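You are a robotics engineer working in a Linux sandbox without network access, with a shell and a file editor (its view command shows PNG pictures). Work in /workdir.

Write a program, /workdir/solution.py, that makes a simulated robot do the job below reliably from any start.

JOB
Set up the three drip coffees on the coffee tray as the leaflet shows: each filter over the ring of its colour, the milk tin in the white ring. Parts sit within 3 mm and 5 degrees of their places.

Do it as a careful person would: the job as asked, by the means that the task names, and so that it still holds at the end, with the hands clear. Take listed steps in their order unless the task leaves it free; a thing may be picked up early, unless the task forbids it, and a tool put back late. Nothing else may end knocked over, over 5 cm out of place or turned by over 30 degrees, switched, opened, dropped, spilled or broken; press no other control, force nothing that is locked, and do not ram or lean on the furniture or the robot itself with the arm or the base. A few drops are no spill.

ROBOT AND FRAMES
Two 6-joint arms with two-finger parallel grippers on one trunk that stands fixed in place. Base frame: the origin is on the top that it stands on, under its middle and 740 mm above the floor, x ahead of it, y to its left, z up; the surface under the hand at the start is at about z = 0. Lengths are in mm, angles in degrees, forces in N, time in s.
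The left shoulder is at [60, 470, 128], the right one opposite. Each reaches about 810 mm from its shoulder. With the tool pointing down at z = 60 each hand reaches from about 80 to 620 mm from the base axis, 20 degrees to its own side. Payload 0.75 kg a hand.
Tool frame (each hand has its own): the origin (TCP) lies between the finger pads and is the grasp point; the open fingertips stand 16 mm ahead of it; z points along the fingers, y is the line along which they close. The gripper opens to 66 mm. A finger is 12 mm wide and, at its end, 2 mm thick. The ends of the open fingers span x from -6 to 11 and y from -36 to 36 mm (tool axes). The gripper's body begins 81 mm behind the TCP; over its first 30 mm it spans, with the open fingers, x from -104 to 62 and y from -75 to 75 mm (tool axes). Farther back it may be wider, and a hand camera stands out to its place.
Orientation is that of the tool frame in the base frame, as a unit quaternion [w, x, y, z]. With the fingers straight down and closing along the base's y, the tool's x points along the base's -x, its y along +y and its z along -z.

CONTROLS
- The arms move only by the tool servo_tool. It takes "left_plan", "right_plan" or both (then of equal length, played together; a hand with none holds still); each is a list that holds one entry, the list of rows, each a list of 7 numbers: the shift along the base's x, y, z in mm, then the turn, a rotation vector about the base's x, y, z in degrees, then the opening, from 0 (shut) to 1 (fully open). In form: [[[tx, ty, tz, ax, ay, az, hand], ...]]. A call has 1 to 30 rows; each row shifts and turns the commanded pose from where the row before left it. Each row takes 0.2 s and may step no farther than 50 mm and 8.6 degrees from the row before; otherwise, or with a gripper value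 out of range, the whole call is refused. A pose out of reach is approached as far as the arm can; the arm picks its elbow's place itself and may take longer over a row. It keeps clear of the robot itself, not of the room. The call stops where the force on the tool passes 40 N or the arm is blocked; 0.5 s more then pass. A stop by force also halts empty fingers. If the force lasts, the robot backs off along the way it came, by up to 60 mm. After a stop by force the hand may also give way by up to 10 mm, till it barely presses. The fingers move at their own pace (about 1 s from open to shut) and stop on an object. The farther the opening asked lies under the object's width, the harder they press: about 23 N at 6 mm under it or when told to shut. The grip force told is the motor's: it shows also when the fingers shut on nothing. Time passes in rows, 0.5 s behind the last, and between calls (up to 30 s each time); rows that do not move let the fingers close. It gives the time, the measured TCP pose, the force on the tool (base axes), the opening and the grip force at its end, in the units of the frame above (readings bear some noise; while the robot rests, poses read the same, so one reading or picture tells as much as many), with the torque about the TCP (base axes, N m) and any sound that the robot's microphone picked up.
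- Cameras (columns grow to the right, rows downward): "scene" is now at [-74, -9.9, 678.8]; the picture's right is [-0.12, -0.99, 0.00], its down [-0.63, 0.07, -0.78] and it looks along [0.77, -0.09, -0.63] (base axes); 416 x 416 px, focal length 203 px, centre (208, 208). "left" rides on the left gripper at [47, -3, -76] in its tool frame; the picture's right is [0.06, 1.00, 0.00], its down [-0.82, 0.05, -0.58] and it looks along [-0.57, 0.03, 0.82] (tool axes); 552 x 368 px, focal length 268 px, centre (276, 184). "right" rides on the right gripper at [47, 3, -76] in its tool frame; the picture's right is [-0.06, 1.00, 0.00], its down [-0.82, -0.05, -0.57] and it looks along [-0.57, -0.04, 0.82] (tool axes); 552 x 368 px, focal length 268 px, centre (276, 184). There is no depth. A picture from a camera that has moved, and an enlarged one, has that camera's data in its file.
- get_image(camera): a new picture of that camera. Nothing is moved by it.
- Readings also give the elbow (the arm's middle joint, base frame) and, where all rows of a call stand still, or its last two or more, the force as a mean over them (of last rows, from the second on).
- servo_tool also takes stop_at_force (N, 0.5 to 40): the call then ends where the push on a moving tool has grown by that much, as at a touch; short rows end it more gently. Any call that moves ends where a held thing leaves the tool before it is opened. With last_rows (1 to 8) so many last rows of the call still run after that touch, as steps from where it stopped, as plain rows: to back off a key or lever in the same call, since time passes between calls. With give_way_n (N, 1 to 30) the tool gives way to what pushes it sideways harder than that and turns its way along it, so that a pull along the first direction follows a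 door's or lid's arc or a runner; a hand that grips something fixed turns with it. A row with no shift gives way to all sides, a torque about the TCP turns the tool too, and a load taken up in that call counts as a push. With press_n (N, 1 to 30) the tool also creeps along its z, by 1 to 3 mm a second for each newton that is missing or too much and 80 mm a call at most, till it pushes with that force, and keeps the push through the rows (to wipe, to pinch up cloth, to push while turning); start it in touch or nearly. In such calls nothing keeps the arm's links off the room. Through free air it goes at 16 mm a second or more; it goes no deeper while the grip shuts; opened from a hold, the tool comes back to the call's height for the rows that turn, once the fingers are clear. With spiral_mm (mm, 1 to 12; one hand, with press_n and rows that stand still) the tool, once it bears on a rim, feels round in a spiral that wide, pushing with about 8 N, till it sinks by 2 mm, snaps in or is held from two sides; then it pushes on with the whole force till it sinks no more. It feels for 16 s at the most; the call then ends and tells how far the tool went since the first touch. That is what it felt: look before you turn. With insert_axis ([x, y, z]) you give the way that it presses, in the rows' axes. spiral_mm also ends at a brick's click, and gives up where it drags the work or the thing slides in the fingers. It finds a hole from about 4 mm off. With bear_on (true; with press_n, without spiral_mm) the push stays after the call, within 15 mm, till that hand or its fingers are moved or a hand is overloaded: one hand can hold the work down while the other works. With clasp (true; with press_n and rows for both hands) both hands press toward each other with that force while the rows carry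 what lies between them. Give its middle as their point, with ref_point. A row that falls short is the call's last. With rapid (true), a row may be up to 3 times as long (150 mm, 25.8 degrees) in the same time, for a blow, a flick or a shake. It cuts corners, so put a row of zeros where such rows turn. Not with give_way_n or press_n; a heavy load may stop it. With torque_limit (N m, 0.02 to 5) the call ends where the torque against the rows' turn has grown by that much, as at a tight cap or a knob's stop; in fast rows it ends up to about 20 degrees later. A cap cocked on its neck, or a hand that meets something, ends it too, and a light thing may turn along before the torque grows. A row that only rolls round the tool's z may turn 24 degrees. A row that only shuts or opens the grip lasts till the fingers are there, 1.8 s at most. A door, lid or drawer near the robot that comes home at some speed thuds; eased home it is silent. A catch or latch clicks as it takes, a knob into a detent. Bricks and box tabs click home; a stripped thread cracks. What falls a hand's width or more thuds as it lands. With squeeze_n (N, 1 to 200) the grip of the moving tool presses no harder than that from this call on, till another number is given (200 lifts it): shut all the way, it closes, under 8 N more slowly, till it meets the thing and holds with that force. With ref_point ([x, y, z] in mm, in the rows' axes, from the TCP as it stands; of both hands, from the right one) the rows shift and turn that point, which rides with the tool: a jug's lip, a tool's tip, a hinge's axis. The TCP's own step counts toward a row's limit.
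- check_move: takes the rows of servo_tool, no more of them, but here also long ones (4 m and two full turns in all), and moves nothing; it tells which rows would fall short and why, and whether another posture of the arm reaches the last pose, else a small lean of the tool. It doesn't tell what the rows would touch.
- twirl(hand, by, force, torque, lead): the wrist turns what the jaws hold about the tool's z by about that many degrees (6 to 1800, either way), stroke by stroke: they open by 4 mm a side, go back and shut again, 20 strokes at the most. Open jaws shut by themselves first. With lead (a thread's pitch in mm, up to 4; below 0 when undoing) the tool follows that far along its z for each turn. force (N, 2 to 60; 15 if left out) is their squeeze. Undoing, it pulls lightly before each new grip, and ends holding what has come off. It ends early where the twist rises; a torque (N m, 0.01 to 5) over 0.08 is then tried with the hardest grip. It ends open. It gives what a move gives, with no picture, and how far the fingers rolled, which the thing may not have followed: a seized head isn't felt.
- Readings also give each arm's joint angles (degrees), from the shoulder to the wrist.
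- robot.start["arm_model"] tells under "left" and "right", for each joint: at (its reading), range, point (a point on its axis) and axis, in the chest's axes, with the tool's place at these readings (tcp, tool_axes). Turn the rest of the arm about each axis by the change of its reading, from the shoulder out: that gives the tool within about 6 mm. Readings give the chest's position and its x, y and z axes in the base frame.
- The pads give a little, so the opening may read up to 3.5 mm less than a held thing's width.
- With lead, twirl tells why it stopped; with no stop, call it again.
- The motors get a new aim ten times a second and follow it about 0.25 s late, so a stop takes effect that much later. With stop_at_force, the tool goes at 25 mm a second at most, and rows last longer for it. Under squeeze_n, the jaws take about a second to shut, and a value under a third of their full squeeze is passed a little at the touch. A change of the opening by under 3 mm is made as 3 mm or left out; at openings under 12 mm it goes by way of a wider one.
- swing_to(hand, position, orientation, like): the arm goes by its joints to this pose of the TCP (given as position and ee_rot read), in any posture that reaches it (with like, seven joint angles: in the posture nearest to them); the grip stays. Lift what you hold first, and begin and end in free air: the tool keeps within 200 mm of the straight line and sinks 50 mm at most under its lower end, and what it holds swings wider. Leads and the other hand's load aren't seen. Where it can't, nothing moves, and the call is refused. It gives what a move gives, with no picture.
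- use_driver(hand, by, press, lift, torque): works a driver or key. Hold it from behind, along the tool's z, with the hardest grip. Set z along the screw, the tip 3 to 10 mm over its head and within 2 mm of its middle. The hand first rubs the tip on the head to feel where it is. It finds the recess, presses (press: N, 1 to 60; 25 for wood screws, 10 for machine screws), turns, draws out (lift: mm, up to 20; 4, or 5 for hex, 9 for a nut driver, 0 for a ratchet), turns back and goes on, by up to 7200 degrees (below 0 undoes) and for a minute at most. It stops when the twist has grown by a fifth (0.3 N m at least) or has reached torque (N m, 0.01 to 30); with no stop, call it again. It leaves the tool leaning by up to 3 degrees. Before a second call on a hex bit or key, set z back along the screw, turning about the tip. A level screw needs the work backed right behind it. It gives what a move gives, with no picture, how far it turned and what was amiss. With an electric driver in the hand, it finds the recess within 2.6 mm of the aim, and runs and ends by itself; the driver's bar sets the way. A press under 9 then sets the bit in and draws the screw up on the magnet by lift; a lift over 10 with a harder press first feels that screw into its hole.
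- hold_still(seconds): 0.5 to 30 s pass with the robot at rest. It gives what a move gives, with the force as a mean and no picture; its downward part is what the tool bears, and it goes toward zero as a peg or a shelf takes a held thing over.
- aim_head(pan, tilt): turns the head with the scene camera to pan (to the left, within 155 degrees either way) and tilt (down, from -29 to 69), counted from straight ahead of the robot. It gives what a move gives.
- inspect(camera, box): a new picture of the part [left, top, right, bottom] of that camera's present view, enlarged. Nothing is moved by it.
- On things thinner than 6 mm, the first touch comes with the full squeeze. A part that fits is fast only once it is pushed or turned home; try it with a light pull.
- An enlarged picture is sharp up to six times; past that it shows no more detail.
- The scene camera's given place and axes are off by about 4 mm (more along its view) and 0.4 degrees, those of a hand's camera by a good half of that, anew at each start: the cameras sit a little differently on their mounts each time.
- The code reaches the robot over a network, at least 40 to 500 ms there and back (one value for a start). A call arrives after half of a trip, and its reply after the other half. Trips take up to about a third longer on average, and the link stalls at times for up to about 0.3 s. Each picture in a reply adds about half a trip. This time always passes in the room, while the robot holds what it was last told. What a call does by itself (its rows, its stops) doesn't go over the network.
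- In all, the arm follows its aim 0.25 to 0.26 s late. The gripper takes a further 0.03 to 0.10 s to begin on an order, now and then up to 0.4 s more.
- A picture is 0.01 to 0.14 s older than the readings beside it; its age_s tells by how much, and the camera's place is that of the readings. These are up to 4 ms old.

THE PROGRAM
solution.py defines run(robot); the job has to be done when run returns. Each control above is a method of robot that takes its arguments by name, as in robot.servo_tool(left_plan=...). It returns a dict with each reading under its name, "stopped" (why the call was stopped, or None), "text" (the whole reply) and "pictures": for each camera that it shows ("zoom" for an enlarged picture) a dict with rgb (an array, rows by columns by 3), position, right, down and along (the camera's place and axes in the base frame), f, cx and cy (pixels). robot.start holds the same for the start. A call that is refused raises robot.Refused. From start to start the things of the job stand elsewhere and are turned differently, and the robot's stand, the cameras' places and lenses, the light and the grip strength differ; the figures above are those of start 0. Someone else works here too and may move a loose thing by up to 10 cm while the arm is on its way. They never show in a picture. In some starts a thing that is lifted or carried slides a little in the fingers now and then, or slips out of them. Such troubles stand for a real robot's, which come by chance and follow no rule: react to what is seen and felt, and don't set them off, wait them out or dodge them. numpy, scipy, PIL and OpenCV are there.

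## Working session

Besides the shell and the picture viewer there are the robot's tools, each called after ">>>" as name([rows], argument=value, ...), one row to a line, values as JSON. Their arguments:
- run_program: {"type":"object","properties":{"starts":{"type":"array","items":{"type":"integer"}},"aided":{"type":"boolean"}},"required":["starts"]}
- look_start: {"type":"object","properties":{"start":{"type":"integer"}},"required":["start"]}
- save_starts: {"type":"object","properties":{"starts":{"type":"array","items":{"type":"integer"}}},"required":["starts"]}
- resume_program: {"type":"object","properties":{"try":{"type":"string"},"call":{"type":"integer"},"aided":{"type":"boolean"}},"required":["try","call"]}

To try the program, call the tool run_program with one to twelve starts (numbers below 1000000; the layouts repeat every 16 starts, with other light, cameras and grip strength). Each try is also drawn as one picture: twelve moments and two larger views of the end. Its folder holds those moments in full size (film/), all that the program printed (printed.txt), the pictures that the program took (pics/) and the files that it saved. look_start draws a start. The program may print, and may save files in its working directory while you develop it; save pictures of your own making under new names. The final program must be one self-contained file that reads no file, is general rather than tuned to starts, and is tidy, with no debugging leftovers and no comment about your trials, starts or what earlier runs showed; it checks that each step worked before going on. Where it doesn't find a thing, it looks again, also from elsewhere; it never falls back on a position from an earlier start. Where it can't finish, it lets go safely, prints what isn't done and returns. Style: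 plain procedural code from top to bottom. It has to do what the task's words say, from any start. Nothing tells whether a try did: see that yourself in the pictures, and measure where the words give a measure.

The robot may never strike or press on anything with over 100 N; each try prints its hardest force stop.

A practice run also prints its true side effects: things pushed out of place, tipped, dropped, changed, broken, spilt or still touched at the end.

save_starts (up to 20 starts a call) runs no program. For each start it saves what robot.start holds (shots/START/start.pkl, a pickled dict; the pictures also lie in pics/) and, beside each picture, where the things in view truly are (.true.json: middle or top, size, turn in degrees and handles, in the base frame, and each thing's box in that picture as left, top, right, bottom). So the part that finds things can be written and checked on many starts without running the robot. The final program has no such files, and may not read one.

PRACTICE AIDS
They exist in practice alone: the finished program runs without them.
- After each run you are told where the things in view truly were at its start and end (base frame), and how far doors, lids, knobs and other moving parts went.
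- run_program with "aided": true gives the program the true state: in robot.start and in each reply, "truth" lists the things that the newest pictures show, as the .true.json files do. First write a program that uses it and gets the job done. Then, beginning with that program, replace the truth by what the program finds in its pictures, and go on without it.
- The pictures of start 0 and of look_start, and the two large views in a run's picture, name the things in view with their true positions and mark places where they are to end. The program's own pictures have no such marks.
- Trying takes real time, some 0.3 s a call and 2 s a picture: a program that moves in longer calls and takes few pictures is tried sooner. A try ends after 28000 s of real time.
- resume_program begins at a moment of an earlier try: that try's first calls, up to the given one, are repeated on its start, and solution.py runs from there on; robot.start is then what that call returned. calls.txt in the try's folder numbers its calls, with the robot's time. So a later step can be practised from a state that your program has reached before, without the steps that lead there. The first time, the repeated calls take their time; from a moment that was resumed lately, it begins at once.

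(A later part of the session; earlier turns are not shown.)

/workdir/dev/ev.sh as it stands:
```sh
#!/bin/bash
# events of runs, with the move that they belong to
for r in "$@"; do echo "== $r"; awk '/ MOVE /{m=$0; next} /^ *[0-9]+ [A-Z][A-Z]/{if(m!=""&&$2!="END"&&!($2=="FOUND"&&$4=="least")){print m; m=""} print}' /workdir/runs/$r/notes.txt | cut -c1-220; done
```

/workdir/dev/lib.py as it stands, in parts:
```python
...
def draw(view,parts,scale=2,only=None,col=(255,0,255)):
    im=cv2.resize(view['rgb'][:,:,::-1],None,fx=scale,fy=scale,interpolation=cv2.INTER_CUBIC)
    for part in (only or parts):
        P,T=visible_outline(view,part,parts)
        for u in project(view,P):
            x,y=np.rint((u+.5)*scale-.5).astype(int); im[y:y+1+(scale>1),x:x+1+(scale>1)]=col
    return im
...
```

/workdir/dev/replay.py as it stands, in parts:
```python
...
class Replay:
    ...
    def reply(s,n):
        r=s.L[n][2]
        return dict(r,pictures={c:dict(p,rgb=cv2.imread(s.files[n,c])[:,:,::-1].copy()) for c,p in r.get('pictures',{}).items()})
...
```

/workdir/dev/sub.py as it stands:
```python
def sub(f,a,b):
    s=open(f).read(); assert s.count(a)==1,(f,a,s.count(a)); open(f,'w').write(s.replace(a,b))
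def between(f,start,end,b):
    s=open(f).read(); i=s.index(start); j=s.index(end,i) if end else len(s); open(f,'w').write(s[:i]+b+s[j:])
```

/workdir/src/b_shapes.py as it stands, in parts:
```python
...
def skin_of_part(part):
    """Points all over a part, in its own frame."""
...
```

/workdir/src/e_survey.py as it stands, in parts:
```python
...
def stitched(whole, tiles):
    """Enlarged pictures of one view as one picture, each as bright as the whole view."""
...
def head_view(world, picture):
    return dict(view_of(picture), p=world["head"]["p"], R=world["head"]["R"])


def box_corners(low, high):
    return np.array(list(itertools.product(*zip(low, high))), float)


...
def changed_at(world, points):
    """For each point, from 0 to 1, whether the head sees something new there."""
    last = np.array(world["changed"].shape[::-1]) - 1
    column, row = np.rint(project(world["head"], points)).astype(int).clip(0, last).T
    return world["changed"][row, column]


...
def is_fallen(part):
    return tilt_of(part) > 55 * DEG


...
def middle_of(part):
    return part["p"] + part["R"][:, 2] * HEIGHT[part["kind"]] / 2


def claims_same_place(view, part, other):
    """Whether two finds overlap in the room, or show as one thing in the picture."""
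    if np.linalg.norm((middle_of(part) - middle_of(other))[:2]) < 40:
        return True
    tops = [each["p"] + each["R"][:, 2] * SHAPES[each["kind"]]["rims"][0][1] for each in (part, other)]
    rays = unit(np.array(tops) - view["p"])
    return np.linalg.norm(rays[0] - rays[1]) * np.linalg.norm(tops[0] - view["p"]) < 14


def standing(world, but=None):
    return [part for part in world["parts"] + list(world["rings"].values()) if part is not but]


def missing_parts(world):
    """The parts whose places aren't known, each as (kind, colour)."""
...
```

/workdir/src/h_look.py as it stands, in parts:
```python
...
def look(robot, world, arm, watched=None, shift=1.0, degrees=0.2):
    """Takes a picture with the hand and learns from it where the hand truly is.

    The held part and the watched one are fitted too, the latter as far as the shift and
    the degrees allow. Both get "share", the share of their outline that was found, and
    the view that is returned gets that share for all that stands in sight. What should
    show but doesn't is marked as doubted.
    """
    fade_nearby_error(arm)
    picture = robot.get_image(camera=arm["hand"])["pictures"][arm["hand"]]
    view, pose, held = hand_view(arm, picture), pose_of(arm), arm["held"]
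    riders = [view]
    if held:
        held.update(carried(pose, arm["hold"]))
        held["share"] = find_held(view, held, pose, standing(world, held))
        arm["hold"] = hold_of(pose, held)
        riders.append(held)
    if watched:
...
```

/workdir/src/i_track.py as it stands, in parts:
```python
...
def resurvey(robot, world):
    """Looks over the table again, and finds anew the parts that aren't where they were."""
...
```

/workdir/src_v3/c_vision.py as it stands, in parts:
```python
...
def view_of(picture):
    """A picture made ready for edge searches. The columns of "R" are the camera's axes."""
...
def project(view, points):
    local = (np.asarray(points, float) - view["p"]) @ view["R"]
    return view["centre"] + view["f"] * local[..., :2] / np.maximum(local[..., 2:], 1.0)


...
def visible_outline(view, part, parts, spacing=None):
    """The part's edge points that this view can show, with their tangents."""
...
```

>>> run_program(starts=[3,5,9,10], aided=true)

```text
start 3: the program ran to its end; ended at 403 s after 360 calls; force stops 0; side effects: none; picture: runs/021_start3/film.png
truly, at the start (base frame, mm): coffee tray middle [482.0, -20.0, 21.0], turned 90.0 degrees; small drip glass middle [458.0, -447.0, 40.0], turned -160.0 degrees; red drip plate middle [462.0, -307.0, 17.0], turned 85.0 degrees; red filter chamber middle [628.0, 148.0, 39.0], turned 130.0 degrees; coffee press disc middle [552.0, -188.0, 24.0], turned -23.0 degrees; red filter lid middle [649.0, 21.0, 23.0], turned -75.0 degrees; small drip glass middle [369.0, -280.0, 48.0], turned -101.0 degrees; gold drip plate middle [502.0, 139.0, 17.0], turned 90.0 degrees; gold filter chamber middle [397.0, -179.0, 39.0], turned 180.0 degrees; coffee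 press disc middle [594.0, -275.0, 24.0], turned 144.0 degrees; small drip glass middle [403.0, 211.0, 48.0], turned 3.0 degrees; teal drip plate middle [644.0, -110.0, 17.0], turned 95.0 degrees; teal filter chamber middle [533.0, -436.0, 36.0], turned -94.0 degrees; coffee press disc middle [646.0, 304.0, 24.0], turned -59.0 degrees; teal filter lid middle [502.0, 237.0, 23.0], turned 90.0 degrees; small milk tin middle [331.0, 344.0, 32.0], turned 76.0 degrees
truly, at the end (base frame, mm): coffee tray middle [482.0, -20.0, 21.0], turned 90.0 degrees; small drip glass middle [458.0, -447.0, 40.0], turned -160.0 degrees; red drip plate middle [462.0, -307.0, 17.0], turned 85.0 degrees; red filter chamber middle [628.0, 148.0, 39.0], turned 130.0 degrees; coffee press disc middle [552.0, -188.0, 24.0], turned -23.0 degrees; red filter lid middle [649.0, 21.0, 23.0], turned -75.0 degrees; small drip glass middle [373.0, -388.0, 48.0], turned -154.0 degrees; gold drip plate middle [502.0, 139.0, 17.0], turned 90.0 degrees; gold filter chamber middle [446.0, -189.0, 39.0], turned -135.0 degrees; coffee press disc middle [594.0, -275.0, 24.0], turned 144.0 degrees; gold filter lid middle [639.0, -429.0, 20.0], turned 115.0 degrees; small drip glass middle [403.0, 211.0, 48.0], turned 3.0 degrees; teal drip plate middle [644.0, -110.0, 17.0], turned 95.0 degrees; teal filter chamber middle [533.0, -436.0, 36.0], turned -94.0 degrees; coffee press disc middle [577.0, 260.0, 24.0], turned 77.0 degrees; teal filter lid middle [504.0, 235.0, 23.0], turned 91.0 degrees

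start 5: the program ran to its end; ended at 719 s after 418 calls; force stops 0; side effects: none; picture: runs/021_start5/film.png
truly, at the start (base frame, mm): coffee tray middle [482.0, -20.0, 21.0], turned 90.0 degrees; small drip glass middle [371.0, -386.0, 48.0], turned 62.0 degrees; red drip plate middle [502.0, -277.0, 17.0], turned 90.0 degrees; red filter chamber middle [397.0, 139.0, 39.0], turned 180.0 degrees; coffee press disc middle [502.0, -179.0, 24.0], turned 90.0 degrees; red filter lid middle [655.0, 161.0, 23.0], turned 114.0 degrees; small drip glass middle [371.0, -280.0, 48.0], turned 4.0 degrees; gold drip plate middle [502.0, 139.0, 17.0], turned 90.0 degrees; gold filter chamber middle [397.0, -179.0, 39.0], turned 180.0 degrees; coffee press disc middle [624.0, -311.0, 24.0], turned 175.0 degrees; gold filter lid middle [647.0, -417.0, 23.0], turned 73.0 degrees; small drip glass middle [566.0, 358.0, 48.0], turned -13.0 degrees; teal drip plate middle [649.0, -184.0, 17.0], turned 102.0 degrees; teal filter chamber middle [506.0, -405.0, 39.0], turned 134.0 degrees; coffee press disc middle [633.0, 266.0, 24.0], turned -179.0 degrees; teal filter lid middle [323.0, 267.0, 19.0], turned 16.0 degrees
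truly, at the end (base frame, mm): coffee tray middle [482.0, -20.0, 21.0], turned 90.0 degrees; small drip glass middle [390.0, -415.0, 34.0], turned -29.0 degrees; red drip plate middle [502.0, -277.0, 17.0], turned 90.0 degrees; red filter chamber middle [483.0, 297.0, 39.0], turned -165.0 degrees; coffee press disc middle [502.0, -179.0, 24.0], turned 90.0 degrees; red filter lid middle [655.0, 161.0, 23.0], turned 114.0 degrees; small drip glass middle [371.0, -280.0, 48.0], turned 4.0 degrees; gold drip plate middle [502.0, 139.0, 17.0], turned 90.0 degrees; gold filter chamber middle [397.0, -179.0, 39.0], turned 180.0 degrees; coffee press disc middle [624.0, -311.0, 24.0], turned 175.0 degrees; gold filter lid middle [647.0, -417.0, 23.0], turned 73.0 degrees; small drip glass middle [566.0, 358.0, 48.0], turned -13.0 degrees; teal drip plate middle [649.0, -184.0, 17.0], turned 102.0 degrees; teal filter chamber middle [506.0, -405.0, 39.0], turned 134.0 degrees; teal filter lid middle [405.0, 305.0, 23.0], turned -84.0 degrees; small milk tin middle [595.0, 267.0, 33.0], turned -179.0 degrees

start 9: the program ran to its end; ended at 334 s after 248 calls; force stops 0; side effects: none; picture: runs/021_start9/film.png
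truly, at the start (base frame, mm): coffee tray middle [482.0, -20.0, 21.0], turned 90.0 degrees; small drip glass middle [368.0, -454.0, 40.0], turned 47.0 degrees; red drip plate middle [482.0, -293.0, 17.0], turned 9.0 degrees; red filter chamber middle [400.0, 201.0, 39.0], turned 49.0 degrees; coffee press disc middle [680.0, -86.0, 20.0], turned 65.0 degrees; red filter lid middle [672.0, 66.0, 20.0], turned 70.0 degrees; small drip glass middle [387.0, -336.0, 48.0], turned 0.0 degrees; gold drip plate middle [502.0, 139.0, 17.0], turned 90.0 degrees; gold filter chamber middle [397.0, -179.0, 39.0], turned 180.0 degrees; coffee press disc middle [607.0, -277.0, 24.0], turned 90.0 degrees; gold filter lid middle [607.0, -375.0, 23.0], turned 90.0 degrees; small drip glass middle [558.0, 365.0, 48.0], turned -20.0 degrees; teal drip plate middle [607.0, -179.0, 17.0], turned 90.0 degrees; teal filter chamber middle [485.0, -416.0, 39.0], turned -169.0 degrees; coffee press disc middle [607.0, 237.0, 24.0], turned 90.0 degrees; teal filter lid middle [529.0, 250.0, 23.0], turned 148.0 degrees
truly, at the end (base frame, mm): coffee tray middle [482.0, -20.0, 21.0], turned 90.0 degrees; small drip glass middle [368.0, -454.0, 40.0], turned 47.0 degrees; red drip plate middle [482.0, -293.0, 17.0], turned 9.0 degrees; red filter chamber middle [400.0, 200.0, 39.0], turned 49.0 degrees; coffee press disc middle [680.0, -86.0, 20.0], turned 65.0 degrees; red filter lid middle [423.0, 252.0, 23.0], turned -152.0 degrees; small drip glass middle [387.0, -336.0, 48.0], turned 0.0 degrees; gold drip plate middle [502.0, 139.0, 17.0], turned 90.0 degrees; gold filter chamber middle [502.0, -172.0, 39.0], turned 156.0 degrees; coffee press disc middle [607.0, -277.0, 24.0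], turned 90.0 degrees; gold filter lid middle [607.0, -375.0, 23.0], turned 90.0 degrees; small drip glass middle [560.0, 366.0, 48.0], turned -20.0 degrees; teal drip plate middle [607.0, -179.0, 17.0], turned 90.0 degrees; teal filter chamber middle [485.0, -416.0, 39.0], turned -169.0 degrees; coffee press disc middle [607.0, 237.0, 24.0], turned 90.0 degrees; teal filter lid middle [529.0, 250.0, 23.0], turned 148.0 degrees

start 10: the program ran to its end; ended at 388 s after 239 calls; force stops 0; side effects: none; picture: runs/021_start10/film.png
truly, at the start (base frame, mm): coffee tray middle [482.0, -70.0, 21.0], turned 90.0 degrees; small drip glass middle [397.0, -425.0, 48.0], turned 90.0 degrees; red drip plate middle [512.0, -334.0, 17.0], turned 105.0 degrees; red filter chamber middle [397.0, 89.0, 39.0], turned 180.0 degrees; coffee press disc middle [673.0, -154.0, 22.0], turned 115.0 degrees; red filter lid middle [653.0, 45.0, 23.0], turned 4.0 degrees; small drip glass middle [397.0, -327.0, 48.0], turned 90.0 degrees; gold drip plate middle [502.0, 89.0, 17.0], turned 90.0 degrees; gold filter chamber middle [396.0, -254.0, 39.0], turned 175.0 degrees; coffee press disc middle [626.0, -390.0, 24.0], turned 61.0 degrees; gold filter lid middle [591.0, -499.0, 15.0], turned 49.0 degrees; small drip glass middle [317.0, 259.0, 44.0], turned 48.0 degrees; teal drip plate middle [628.0, -293.0, 17.0], turned 170.0 degrees; teal filter chamber middle [480.0, -468.0, 39.0], turned 105.0 degrees; coffee press disc middle [417.0, 204.0, 24.0], turned -4.0 degrees; teal filter lid middle [502.0, 187.0, 23.0], turned 90.0 degrees
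truly, at the end (base frame, mm): coffee tray middle [482.0, -70.0, 21.0], turned 90.0 degrees; small drip glass middle [392.0, -438.0, 48.0], turned -38.0 degrees; red drip plate middle [512.0, -334.0, 17.0], turned 105.0 degrees; red filter chamber middle [602.0, 175.0, 39.0], turned -114.0 degrees; red filter lid middle [653.0, 45.0, 23.0], turned 4.0 degrees; small drip glass middle [397.0, -327.0, 48.0], turned 90.0 degrees; gold drip plate middle [502.0, 89.0, 17.0], turned 90.0 degrees; gold filter chamber middle [396.0, -254.0, 39.0], turned 175.0 degrees; coffee press disc middle [626.0, -390.0, 24.0], turned 61.0 degrees; gold filter lid middle [591.0, -499.0, 15.0], turned 49.0 degrees; small drip glass middle [317.0, 259.0, 44.0], turned 48.0 degrees; teal drip plate middle [628.0, -293.0, 17.0], turned 170.0 degrees; teal filter chamber middle [480.0, -468.0, 39.0], turned 105.0 degrees; coffee press disc middle [417.0, 204.0, 24.0], turned -4.0 degrees; teal filter lid middle [502.0, 186.0, 23.0], turned 91.0 degrees; small milk tin middle [552.0, 265.0, 34.0], turned 12.0 degrees
```

```bash
cd /workdir; dev/ev.sh 021_start3 021_start5 021_start9 021_start10
```

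```text
== 021_start3
 15 FOUND 16 least 0.66
 34 FORGET tin: [446.2 340.4  34.8]
 34 LAID tin: [425. 330.  45.] [-0.8 -0.4  0.4]
 34 RESURVEY
 87 FOUND []
 87 FOUND [('tin:', [447.0, 255.0, 33.0], [-0.84, -0.54, 0.01], 0.86)]
 87 TRUTH tin: None
 87 MOVE t64 tin: [469. 269.  33.] -> [443. 312.  19.] left lean 88 take -133 put -48 cost 25
108 RESULT tin: [442. 314.  34.] tilt 0 None
128 FORGET glass: [ 348.4 -402.3   35.8]
128 LAID glass: [ 382. -387.   52.] [0.8 0.4 0.4]
128 RESURVEY
180 FOUND []
180 FOUND [('glass:', [397.0, -365.0, 35.0], [0.89, 0.45, 0.06], 0.69)]
180 TRUTH glass: ([398.0, -362.0, 34.0], 87, 131.0)
180 MOVE t172 glass: [ 362. -383.   33.] -> [ 374. -390.   13.] right lean 72 take 11 put 24 cost 8
182 AGAIN glass: 0.51>0.51 [0. 0. 0.] [0. 0. 0.]
198 RESULT glass: [ 373. -390.   48.] tilt 0 ([373.0, -388.0, 48.0], 0, -154.0)
214 FORGET chamber:gold [ 387.7 -179.6   32.8]
214 LAID chamber:gold [ 375. -206.   43.] [-0.4 -0.8  0.3]
214 RESURVEY
268 FOUND []
268 FOUND [('chamber:gold', [369.0, -207.0, 41.0], [-0.44, -0.83, 0.33], 0.94)]
268 TRUTH chamber:gold ([371.0, -204.0, 40.0], 71, 23.0)
268 MOVE t270 chamber:gold [ 383. -181.   31.] -> [ 445. -192.   13.] right lean 72 take -160 put 24 cost 10
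289 RESULT chamber:gold [ 445. -192.   39.] tilt 0 ([446.0, -189.0, 39.0], 0, -135.0)
307 FORGET disc: [571.2 282.5  71.2]
307 LAID disc: [568. 297.  65.] [-0.2  0.9 -0.4]
307 RESURVEY
360 FOUND [('disc:', [574.0, 258.0, 24.0], [-0.0, 0.0, 1.0], 1.08)]
360 NOLAY lid
360 END cpu 118
== 021_start5
 13 FOUND 16 least 0.55
 33 FORGET tin: [536.  236.9  39.6]
 33 LAID tin: [533. 262.  45.] [-0.1  1.   0.2]
 33 RESURVEY
 67 FOUND []
 67 FOUND [('tin:', [574.0, 267.0, 33.0], [-0.26, 0.96, 0.05], 0.7)]
 67 TRUTH tin: None
 67 MOVE t68 tin: [581. 242.  31.] -> [536. 244.  16.] left lean 80 take 117 put 24 cost 14
 70 AGAIN tin: 0.22>0.22 [0. 0. 0.] [0. 0. 0.]
 70 FORGET tin: [581.1 241.9  31.3]
 70 TROUBLE it isn't where it was
 70 RESULT tin: [574. 267.  33.] tilt 87 None
 70 RESURVEY
105 FOUND []
105 FOUND [('tin:', [574.0, 268.0, 32.0], [-0.26, 0.96, 0.09], 0.64)]
105 MOVE t106 tin: [581. 243.  30.] -> [536. 244.  16.] left lean 80 take 117 put 24 cost 14
108 AGAIN tin: 0.17>0.17 [0. 0. 0.] [0. 0. 0.]
108 FORGET tin: [580.9 242.8  29.6]
108 TROUBLE it isn't where it was
108 RESULT tin: [574. 268.  32.] tilt 85 None
108 RESURVEY
143 FOUND []
143 FOUND [('tin:', [574.0, 267.0, 33.0], [-0.27, 0.96, 0.06], 0.54)]
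143 MOVE t143 tin: [581. 242.  31.] -> [536. 244.  16.] left lean 80 take 117 put 24 cost 14
146 AGAIN tin: 0.17>0.17 [0. 0. 0.] [0. 0. 0.]
146 FORGET tin: [581.3 242.   31.1]
146 TROUBLE it isn't where it was
146 RESULT tin: [574. 267.  33.] tilt 87 None
146 RESURVEY
181 FOUND []
181 FOUND []
181 HANDSEARCH [('tin', None)]
183 FOUND []
185 FOUND []
187 FOUND []
189 FOUND [('tin:', [593.0, 305.0, 32.0], [-0.01, -1.0, 0.02], 0.61)]
189 MOVE t243 tin: [594. 331.  32.] -> [466. 260.  33.] left lean 72 take -64 put -101 cost 16
191 AGAIN tin: 0.33>0.33 [0. 0. 0.] [0. 0. 0.]
191 FORGET tin: [593.6 330.7  31.7]
191 TROUBLE it isn't where it was
191 RESULT tin: [593. 305.  32.] tilt 89 None
191 RESURVEY
225 FOUND []
225 FOUND []
225 HANDSEARCH [('tin', None)]
227 FOUND [('tin:', [595.0, 230.0, 35.0], [-0.0, -1.0, 0.09], 0.68)]
248 FORGET glass: [ 388.8 -360.1   32.5]
248 LAID glass: [ 372. -392.   50.] [-0.4 -0.8  0.4]
248 RESURVEY
283 FORGET disc: [632.9 267.6   8. ]
283 FOUND []
283 FOUND [('disc:', [380.0, -394.0, 22.0], [0.0, 0.85, -0.53], 0.62)]
283 HANDSEARCH [('glass', None)]
285 FOUND []
287 FOUND []
289 FOUND [('glass:', [314.0, 158.0, 28.0], [-1.0, -0.04, -0.02], 0.6)]
289 TRUTH tin: ([595.0, 267.0, 33.0], 90, -179.0)
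289 TRUTH disc: None
289 TRUTH glass: None
289 NOPLAN
304 FORGET chamber:red [478.4 303.5  32.1]
304 LAID chamber:red [466. 329.  45.] [-0.4  0.8  0.4]
304 RESURVEY
338 FORGET glass: [353.8 159.5  28.9]
338 FOUND []
338 FOUND [('chamber:red', [464.0, 332.0, 41.0], [-0.36, 0.87, 0.34], 0.98)]
338 HANDSEARCH [('glass', None)]
340 FOUND [('glass:', [296.0, 31.0, 23.0], [0.97, 0.0, 0.24], 0.61)]
340 TRUTH tin: ([595.0, 267.0, 33.0], 90, -179.0)
340 TRUTH disc: None
340 TRUTH chamber:red ([466.0, 331.0, 40.0], 70, -92.0)
340 TRUTH glass: None
340 MOVE t538 chamber:red [476. 305.  31.] -> [482. 298.  13.] left lean 72 take 134 put 48 cost 16
360 RESULT chamber:red [482. 298.  39.] tilt 0 ([483.0, 297.0, 39.0], 0, -165.0)
360 NOLAY disc
378 FORGET lid:teal [376.9 323.4  76.5]
378 LAID lid:teal [371. 335.  71.] [-0.4  0.8 -0.4]
378 RESURVEY
413 FORGET glass: [257.3  30.5  13. ]
413 FOUND [('lid:teal', [405.0, 306.0, 23.0], [-0.0, -0.0, 1.0], 1.06)]
413 FOUND []
413 HANDSEARCH [('glass', None)]
415 FOUND []
417 FOUND [('glass:', [296.0, 23.0, 22.0], [0.97, 0.0, 0.24], 0.6)]
417 TRUTH tin: ([595.0, 267.0, 33.0], 90, -179.0)
417 TRUTH disc: None
417 TRUTH glass: None
418 END cpu 360
== 021_start9
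 13 FOUND 16 least 0.69
 33 FORGET tin: [427.  310.7  39.6]
 33 LAID tin: [428. 336.  45.] [0.1 1.  0.2]
 33 RESURVEY
 71 FOUND []
 71 FOUND [('tin:', [514.0, 333.0, 33.0], [0.11, 0.99, -0.01], 0.94)]
 71 TRUTH tin: None
 71 NOPLAN
 73 AGAIN glass: 0.36>0.36 [0. 0. 0.] [0. 0. 0.]
 73 FORGET glass: [559.4 371.1   8.3]
 73 LAYFAIL it isn't where it was
 73 RESURVEY
111 FOUND []
111 FOUND [('glass:', [561.0, 372.0, 48.0], [0.0, 0.0, 1.0], 0.54)]
111 TRUTH tin: None
130 FORGET chamber:gold [ 353.3 -205.8   31.5]
130 LAID chamber:gold [ 376. -189.   45.] [0.7 0.6 0.4]
130 RESURVEY
168 FOUND []
168 FOUND [('chamber:gold', [381.0, -189.0, 41.0], [0.69, 0.64, 0.33], 0.99)]
168 TRUTH tin: None
168 TRUTH chamber:gold ([376.0, -194.0, 40.0], 71, 152.0)
168 MOVE t195 chamber:gold [ 360. -209.   31.] -> [ 507. -166.   13.] right lean 72 take 2 put -24 cost 12
185 EASE FAILED 4 [1.1 2.2 5.2] tilt 7.0
191 RESULT chamber:gold [ 508. -166.   39.] tilt 0 ([502.0, -172.0, 39.0], 0, 156.0)
191 NOLAY disc
209 FORGET lid:red [412.6 293.6  75.8]
209 LAID lid:red [411. 307.  70.] [-0.1  0.9 -0.4]
209 RESURVEY
248 FOUND [('lid:red', [425.0, 257.0, 23.0], [-0.0, -0.0, 1.0], 0.86)]
248 TRUTH tin: None
248 END cpu 168
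== 021_start10
 13 FOUND 16 least 0.68
 35 FORGET tin: [565.9 249.2  45.4]
 35 LAID tin: [551. 269.  55.] [-0.6  0.8  0.3]
 35 RESURVEY
 70 FOUND []
 70 FOUND [('tin:', [509.0, 247.0, 32.0], [-0.66, 0.75, 0.01], 1.1)]
 70 TRUTH tin: None
 70 MOVE t71 tin: [526. 228.  32.] -> [552. 267.  13.] left lean 72 take 171 put -24 cost 18
 90 RESULT tin: [550. 268.  34.] tilt 0 None
111 FORGET glass: [ 394.8 -413.8   38.2]
111 LAID glass: [ 374. -444.   54.] [-0.5 -0.8  0.4]
111 RESURVEY
146 FOUND []
146 FOUND [('glass:', [411.0, -572.0, 28.0], [-0.41, -0.91, 0.06], 0.74)]
146 TRUTH glass: ([411.0, -574.0, 27.0], 87, 157.0)
146 MOVE t181 glass: [ 427. -536.   25.] -> [ 392. -436.   13.] right lean 72 take -104 put 24 cost 7
149 AGAIN glass: 0.53>0.53 [0. 0. 0.] [0. 0. 0.]
167 AGAIN glass: 0.57>0.57 [0. 0. 0.] [0. 0. 0.]
167 RESULT glass: [ 392. -437.   48.] tilt 0 ([392.0, -438.0, 48.0], 0, -38.0)
183 FORGET chamber:red [641.9 167.   35. ]
183 LAID chamber:red [627. 192.  45.] [-0.5  0.8  0.3]
183 RESURVEY
218 FOUND []
218 FOUND [('chamber:red', [629.0, 192.0, 40.0], [-0.44, 0.84, 0.32], 1.01)]
218 TRUTH chamber:red ([632.0, 190.0, 40.0], 71, -5.0)
218 MOVE t285 chamber:red [643. 166.  30.] -> [606. 177.  16.] left lean 80 take 109 put 48 cost 31
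237 RESULT chamber:red [601. 178.  39.] tilt 0 ([603.0, 175.0, 39.0], 0, -111.0)
237 NOLAY disc
237 NOLAY lid
239 END cpu 119
```

```bash
cd /workdir/dev; cat replay.py showlook.py; sed -n 1,60p ../runs/021_start5/notes.txt | cut -c1-200 | grep -n "" | sed -n 12,30p; ls ../runs/021_start5/pics | head -80 | tr '\n' ' '
```

```text
# from replay import *; G=load(run); R=Replay(run); G['run'](R)   (uses the run's own solution.py)
import pickle,glob,os,cv2,numpy as np
class Done(BaseException): pass
def pictures_by_call(run,L):
    files=sorted(glob.glob(f'/workdir/runs/{run}/pics/*.png'),key=lambda f:int(os.path.basename(f).split('_')[0]))
    out={}; k=0
    files=[f for f in files if not os.path.basename(f).startswith('000_')]
    for n,(name,kw,r) in enumerate(L):
        if n==0: continue
        for cam in r.get('pictures',{}):
            out[n,cam]=files[k]; k+=1
    assert k==len(files),(k,len(files))
    return out
class Replay:
    class Refused(Exception): pass
    def __init__(s,run,stop=None):
        s.L,s.S,s.H=pickle.load(open(f'/workdir/runs/{run}/log.pkl','rb')); s.n=0; s.stop=stop
        s.files=pictures_by_call(run,s.L); s.start=s.L[0][2]
    def reply(s,n):
        r=s.L[n][2]
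        return dict(r,pictures={c:dict(p,rgb=cv2.imread(s.files[n,c])[:,:,::-1].copy()) for c,p in r.get('pictures',{}).items()})
    def __getattr__(s,name):
        def g(**kw):
            s.n+=1
            if s.stop and s.n>s.stop or s.n>=len(s.L): raise Done()
            assert s.L[s.n][0]==name,(s.n,name,s.L[s.n][0])
            return s.reply(s.n)
        return g
def load(run):
    G={'__name__':'sol'}; exec(compile(open(f'/workdir/runs/{run}/solution.py').read(),'sol','exec'),G); return G
# showlook.py RUN n1 n2 ... : redo these looks with the present src and draw the outlines
from lib import *
from replay import *
import copy
def redo(R,n):
    world,arm,watched,a=copy.deepcopy(R.S[n]); R.n=n-1
    f=look(R,world,arm,watched,*a)['share']; pic=R.reply(n)['pictures'][arm['hand']]
    if arm['held']: arm['held'].update(carried(pose_of(arm),arm['hold']))
    return world,arm,watched,hand_view(arm,pic),f
if __name__=='__main__':
    R=Replay(sys.argv[1]); ims=[]
    for n in map(int,sys.argv[2:]):
        world,arm,watched,view,f=redo(R,n); parts=standing(world)
        im=draw(view,parts,1.5 if 0 else 1,only=in_sight(view,parts,650)); cv2.putText(im,'%d f%.2f'%(n,f),(4,360),0,.5,(0,255,255),1); ims.append(im)
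    cols=min(3,len(ims)); ims+=[ims[0]*0]*(-len(ims)%cols)
    cv2.imwrite('/workdir/viz/a.png',np.vstack([np.hstack(ims[i:i+cols]) for i in range(0,len(ims),cols)]))
12: 67 TRUTH tin: None
13: 67 MOVE t68 tin: [581. 242.  31.] -> [536. 244.  16.] left lean 80 take 117 put 24 cost 14
14: 70    look f0.52 d[ 0.3 -1.9 -0.1] [-0.1  0.2 -0.1] tin 0.22 [0. 0. 0.] [0. 0. 0.]
15: 70 AGAIN tin: 0.22>0.22 [0. 0. 0.] [0. 0. 0.]
16: 70 FORGET tin: [581.1 241.9  31.3]
17: 70 TROUBLE it isn't where it was
18: 70 RESULT tin: [574. 267.  33.] tilt 87 None
19: 70 RESURVEY
20:105 FOUND []
21:105 FOUND [('tin:', [574.0, 268.0, 32.0], [-0.26, 0.96, 0.09], 0.64)]
22:105 MOVE t106 tin: [581. 243.  30.] -> [536. 244.  16.] left lean 80 take 117 put 24 cost 14
23:108    look f0.52 d[ 0.2 -0.  -0.1] [0.  0.1 0. ] tin 0.17 [0. 0. 0.] [0. 0. 0.]
24:108 AGAIN tin: 0.17>0.17 [0. 0. 0.] [0. 0. 0.]
25:108 FORGET tin: [580.9 242.8  29.6]
26:108 TROUBLE it isn't where it was
27:108 RESULT tin: [574. 268.  32.] tilt 85 None
28:108 RESURVEY
29:143 FOUND []
30:143 FOUND [('tin:', [574.0, 267.0, 33.0], [-0.27, 0.96, 0.06], 0.54)]
000_left.json 000_left.png 000_right.json 000_right.png 000_scene.json 000_scene.png 006_scene.json 006_scene.png 007_zoom.json 007_zoom.png 008_zoom.json 008_zoom.png 009_zoom.json 009_zoom.png 010_zoom.json 010_zoom.png 011_zoom.json 011_zoom.png 012_zoom.json 012_zoom.png 013_zoom.json 013_zoom.png 014_zoom.json 014_zoom.png 017_left.json 017_left.png 018_left.json 018_left.png 021_left.json 021_left.png 024_left.json 024_left.png 033_left.json 033_left.png 044_scene.json 044_scene.png 045_zoom.json 045_zoom.png 046_zoom.json 046_zoom.png 047_zoom.json 047_zoom.png 048_zoom.json 048_zoom.png 049_zoom.json 049_zoom.png 050_zoom.json 050_zoom.png 051_zoom.json 051_zoom.png 052_zoom.json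 052_zoom.png 053_zoom.json 053_zoom.png 054_zoom.json 054_zoom.png 055_zoom.json 055_zoom.png 056_zoom.json 056_zoom.png 057_zoom.json 057_zoom.png 058_zoom.json 058_zoom.png 059_zoom.json 059_zoom.png 060_zoom.json 060_zoom.png 061_zoom.json 061_zoom.png 062_zoom.json 062_zoom.png 063_zoom.json 063_zoom.png 064_zoom.json 064_zoom.png 066_zoom.json 066_zoom.png 067_zoom.json 067_zoom.png 
```

```bash
cd /workdir/dev; export OMP_NUM_THREADS=1; python3 showlook.py 021_start5 70 108 191; cp ../viz/a.png ../viz/b.png; cat > t60.py <<'E'
# t60.py RUN n x0 y0 x1 y1: redo the resurvey that began at call n with the present src; draw a crop
from lib import *
from replay import *
import copy,time
def survey_at(R,n):
    w=copy.deepcopy(R.S['r%d'%n]); ns=[k for k,(name,kw,r) in enumerate(R.L) if name=='get_image' and kw['camera']=='scene']
    m=min(k for k in ns if k>=n); whole=R.reply(m)['pictures']['scene']; tiles=[]; m+=1
    while m<len(R.L) and R.L[m][0]=='inspect': tiles.append(R.reply(m)['pictures']['zoom']); m+=1
    w['head']=dict(view_of(R.reply(ns[0])['pictures']['scene']),p=R.H['p'],R=R.H['R']); w['latest']=view_of(whole)
    return w,head_view(w,stitched(whole,tiles))
def crop(view,parts,box,scale=2,mark=True):
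    px=project(view,box_corners([box[0],box[1],0],[box[2],box[3],80])); a=np.int32(px.min(0)).clip(0)*scale; b=np.int32(px.max(0))*scale
    im=draw(view,parts if mark else [],scale); return im[a[1]:b[1],a[0]:b[0]]
def redo(R,n):
    import lib
    w,view=survey_at(R,n); lib.survey=lambda *a: view; lib.search_by_hand=lambda *a: None; before=list(w['parts']); t0=time.time()
    resurvey(None,w)
    print('r%d %.0fs'%(n,time.time()-t0),'lost',[(p['kind'],p['p'].round().tolist()) for p in before if not any(p is q for q in w['parts'])],
      'found',[(p['kind'],p['colour'],middle_of(p).round().tolist(),p['R'][:,2].round(2).tolist(),round(float(p['share']),2)) for p in w['parts'] if not any(p is q for q in before)],'missing',missing_parts(w),flush=True)
    return w,view
if __name__=='__main__':
    R=Replay(sys.argv[1]); w,view=redo(R,int(sys.argv[2])); box=list(map(float,sys.argv[3:7]))
    if box: cv2.imwrite('/workdir/viz/a.png',np.hstack([crop(view,standing(w),box,2,False),crop(view,standing(w),box)]))
E
python3 t60.py 021_start5 34 480 180 700 420
```

```text
r34 10s lost [] found [('tin', None, [574.0, 267.0, 33.0], [-0.26, 0.96, 0.05], 0.7)] missing []
```

View /workdir/viz/b.png

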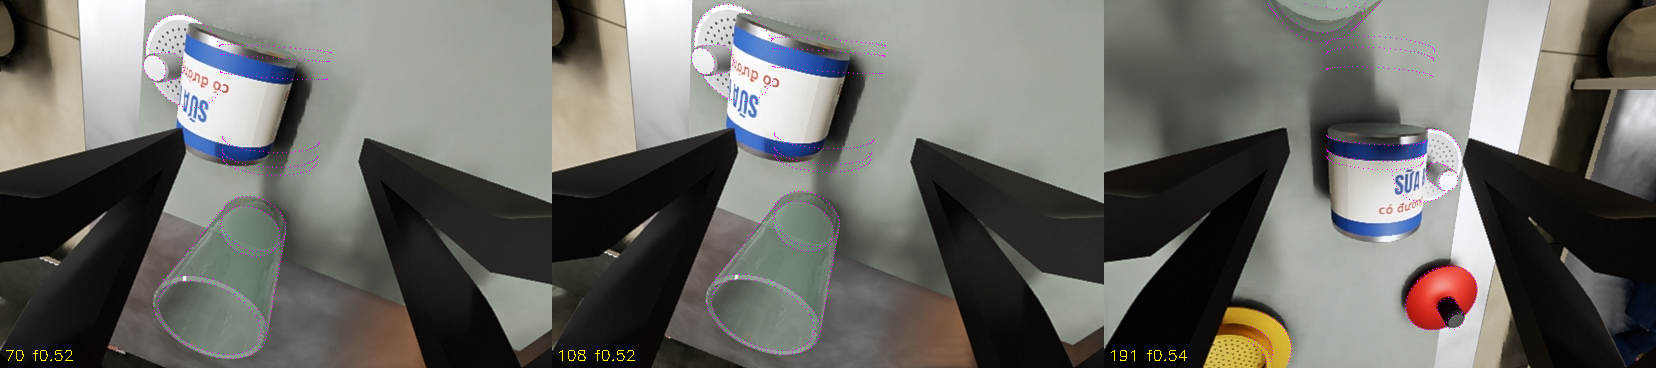

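View /workdir/viz/a.png

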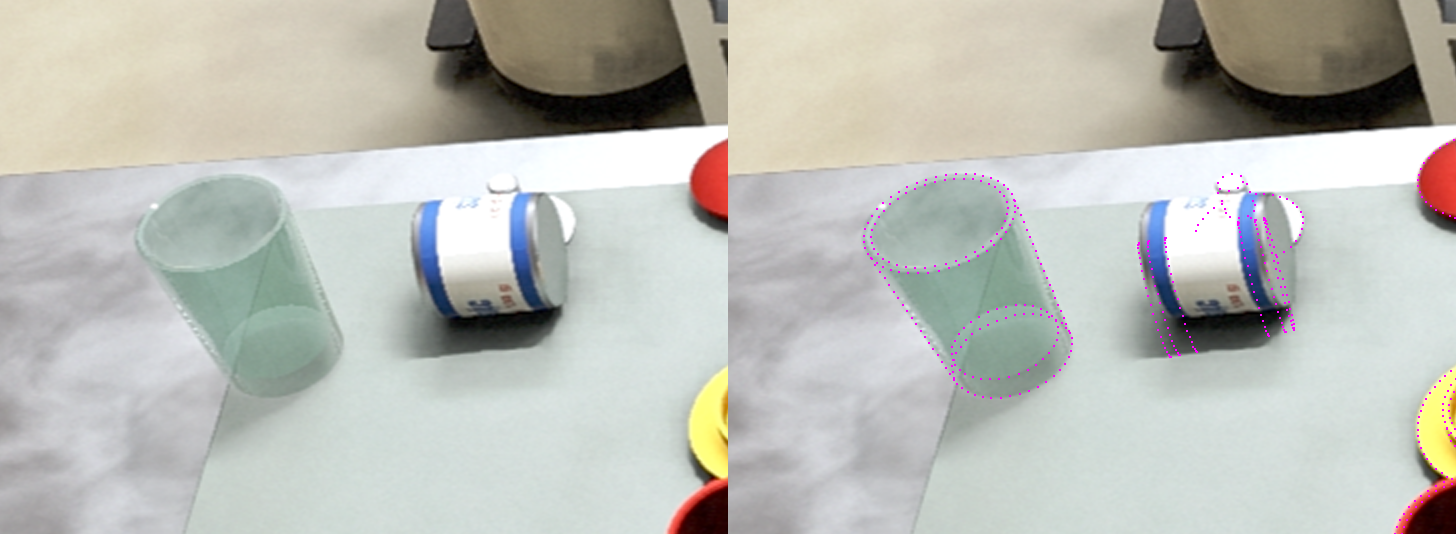

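```bash
cd /workdir; python3 - <<'E'
exec(open('dev/sub.py').read())
sub('src/e_survey.py','''    if np.linalg.norm((middle_of(part) - middle_of(other))[:2]) < 40:
        return True
''','''    apart = np.linalg.norm((middle_of(part) - middle_of(other))[:2])
    if apart < 40 or is_fallen(part) or is_fallen(other):
        return apart < (28 if is_fallen(part) or is_fallen(other) else 40)
''')
E
cd dev; export OMP_NUM_THREADS=1; python3 t60.py 021_start5 34; python3 showlook.py 021_start9 73; cp ../viz/a.png ../viz/b.png;  python3 t60.py 021_start5 249 300 -500 480 -250
```

```text
r34 10s lost [] found [('tin', None, [594.0, 269.0, 33.0], [-0.02, 1.0, -0.01], 0.9)] missing []
r249 21s lost [('disc', [633.0, 268.0, 8.0])] found [('disc', None, [380.0, -394.0, 22.0], [0.0, 0.85, -0.53], 0.62)] missing [('glass', None)]
```

View /workdir/viz/b.png

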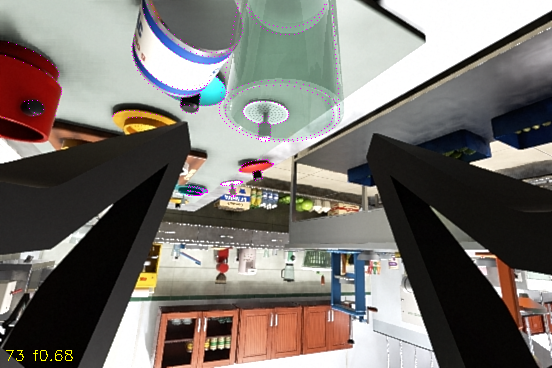

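View /workdir/viz/a.png

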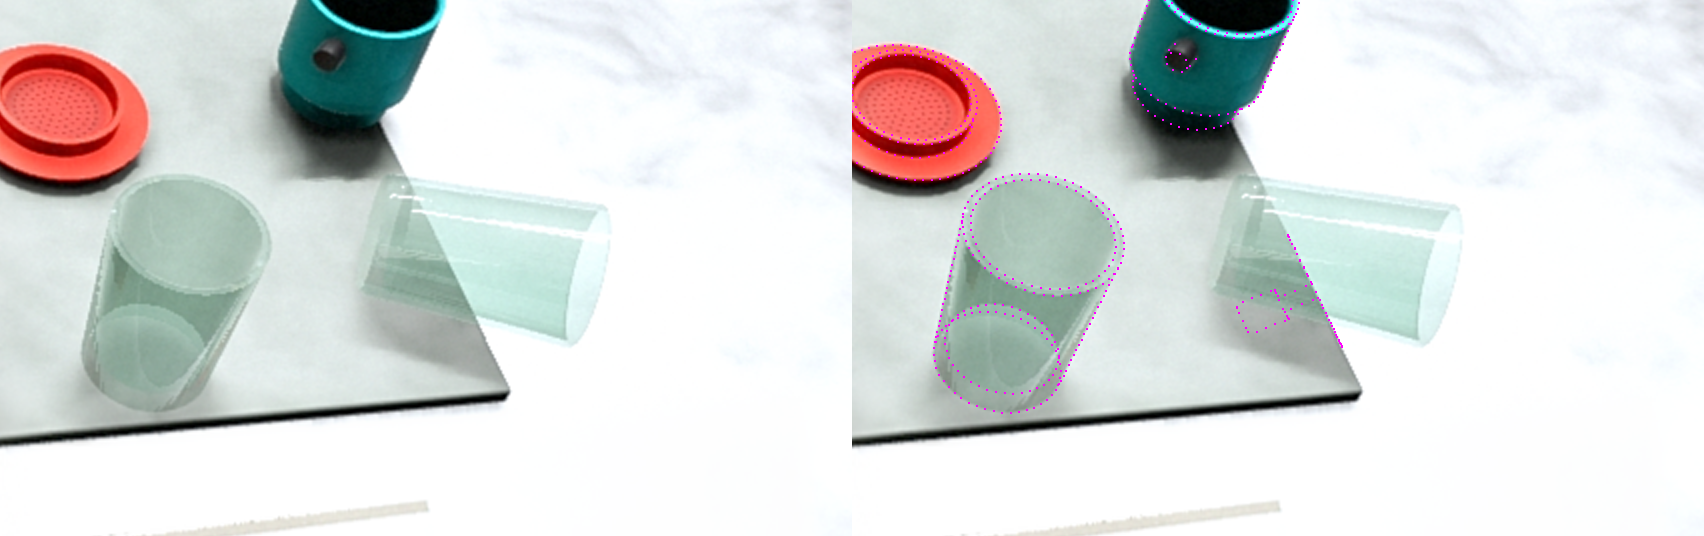

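```bash
cd /workdir/dev; export OMP_NUM_THREADS=1; cat > t61.py <<'E'
from t60 import *
import lib
R=Replay(sys.argv[1]); _s=lib.settle; C=[]
def settle(view,world,part,parts):
    r=_s(view,world,part,parts); C.append((r,dict(part),len(visible_outline(view,part,parts)[0]))); return r
lib.settle=settle
w,view=redo(R,int(sys.argv[2]))
for r,p,n in sorted(C,key=lambda c:-c[0])[:16]: print('%.2f'%r,n,p['kind'],middle_of(p).round(),p['R'][:,2],'mask %.2f'%changed_at(w,skin_of_part(p)@p['R'].T+p['p']).mean())
g=max((c for c in C if c[1]['kind']==sys.argv[3]),key=lambda c:c[0])[1]; m=middle_of(g)
im=crop(view,[g],[m[0]-70,m[1]-90,m[0]+70,m[1]+90],3); ch=cv2.resize(np.uint8(w['changed']*255),None,fx=2,fy=2); cv2.imwrite('/workdir/viz/a.png',im); cv2.imwrite('/workdir/viz/b.png',np.hstack([cv2.cvtColor(ch,cv2.COLOR_GRAY2BGR),cv2.resize(w['latest']['rgb'][:,:,::-1],None,fx=2,fy=2)]))
E
python3 t61.py 021_start5 249 glass
```

```text
r249 21s lost [('disc', [633.0, 268.0, 8.0])] found [('disc', None, [380.0, -394.0, 22.0], [0.0, 0.85, -0.53], 0.62)] missing [('glass', None)]
0.54 45 disc [605. 278.  20.] [ 0.75 -0.08 -0.65] mask 0.71
0.52 52 disc [569. 259.  22.] [-0.69 -0.63 -0.35] mask 0.74
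0.51 46 disc [605. 277.  23.] [ 0.83 -0.2  -0.52] mask 0.70
0.47 74 disc [ 380. -394.   22.] [ 0.    0.85 -0.53] mask 1.00
0.46 71 disc [ 441. -394.   22.] [-0.01  0.84 -0.54] mask 0.40
0.45 83 disc [563. 291.  23.] [-0.37  0.82 -0.44] mask 0.97
0.44 153 glass [627. 269.  34.] [-0.28  0.95  0.16] mask 0.18
0.42 72 disc [ 425. -394.   22.] [-0.01  0.84 -0.54] mask 0.68
0.41 228 glass [ 391. -414.   35.] [-0.42 -0.91  0.07] mask 0.68
0.40 68 disc [542. 255.  22.] [-0.81 -0.31 -0.5 ] mask 0.88
0.40 56 disc [600. 294.  22.] [ 0.36  0.81 -0.47] mask 0.93
0.39 59 disc [583. 265.  25.] [ 0.95 -0.02 -0.31] mask 0.60
0.38 81 disc [320. 208.  18.] [-0.84 -0.   -0.54] mask 0.25
0.36 17 disc [415. 173.  22.] [-0.    0.85 -0.53] mask 0.09
0.36 74 disc [307. 613.  15.] [-0.54  0.74 -0.39] mask 0.03
0.36 75 disc [ 318. -374.   18.] [-0.84 -0.   -0.54] mask 0.28
```

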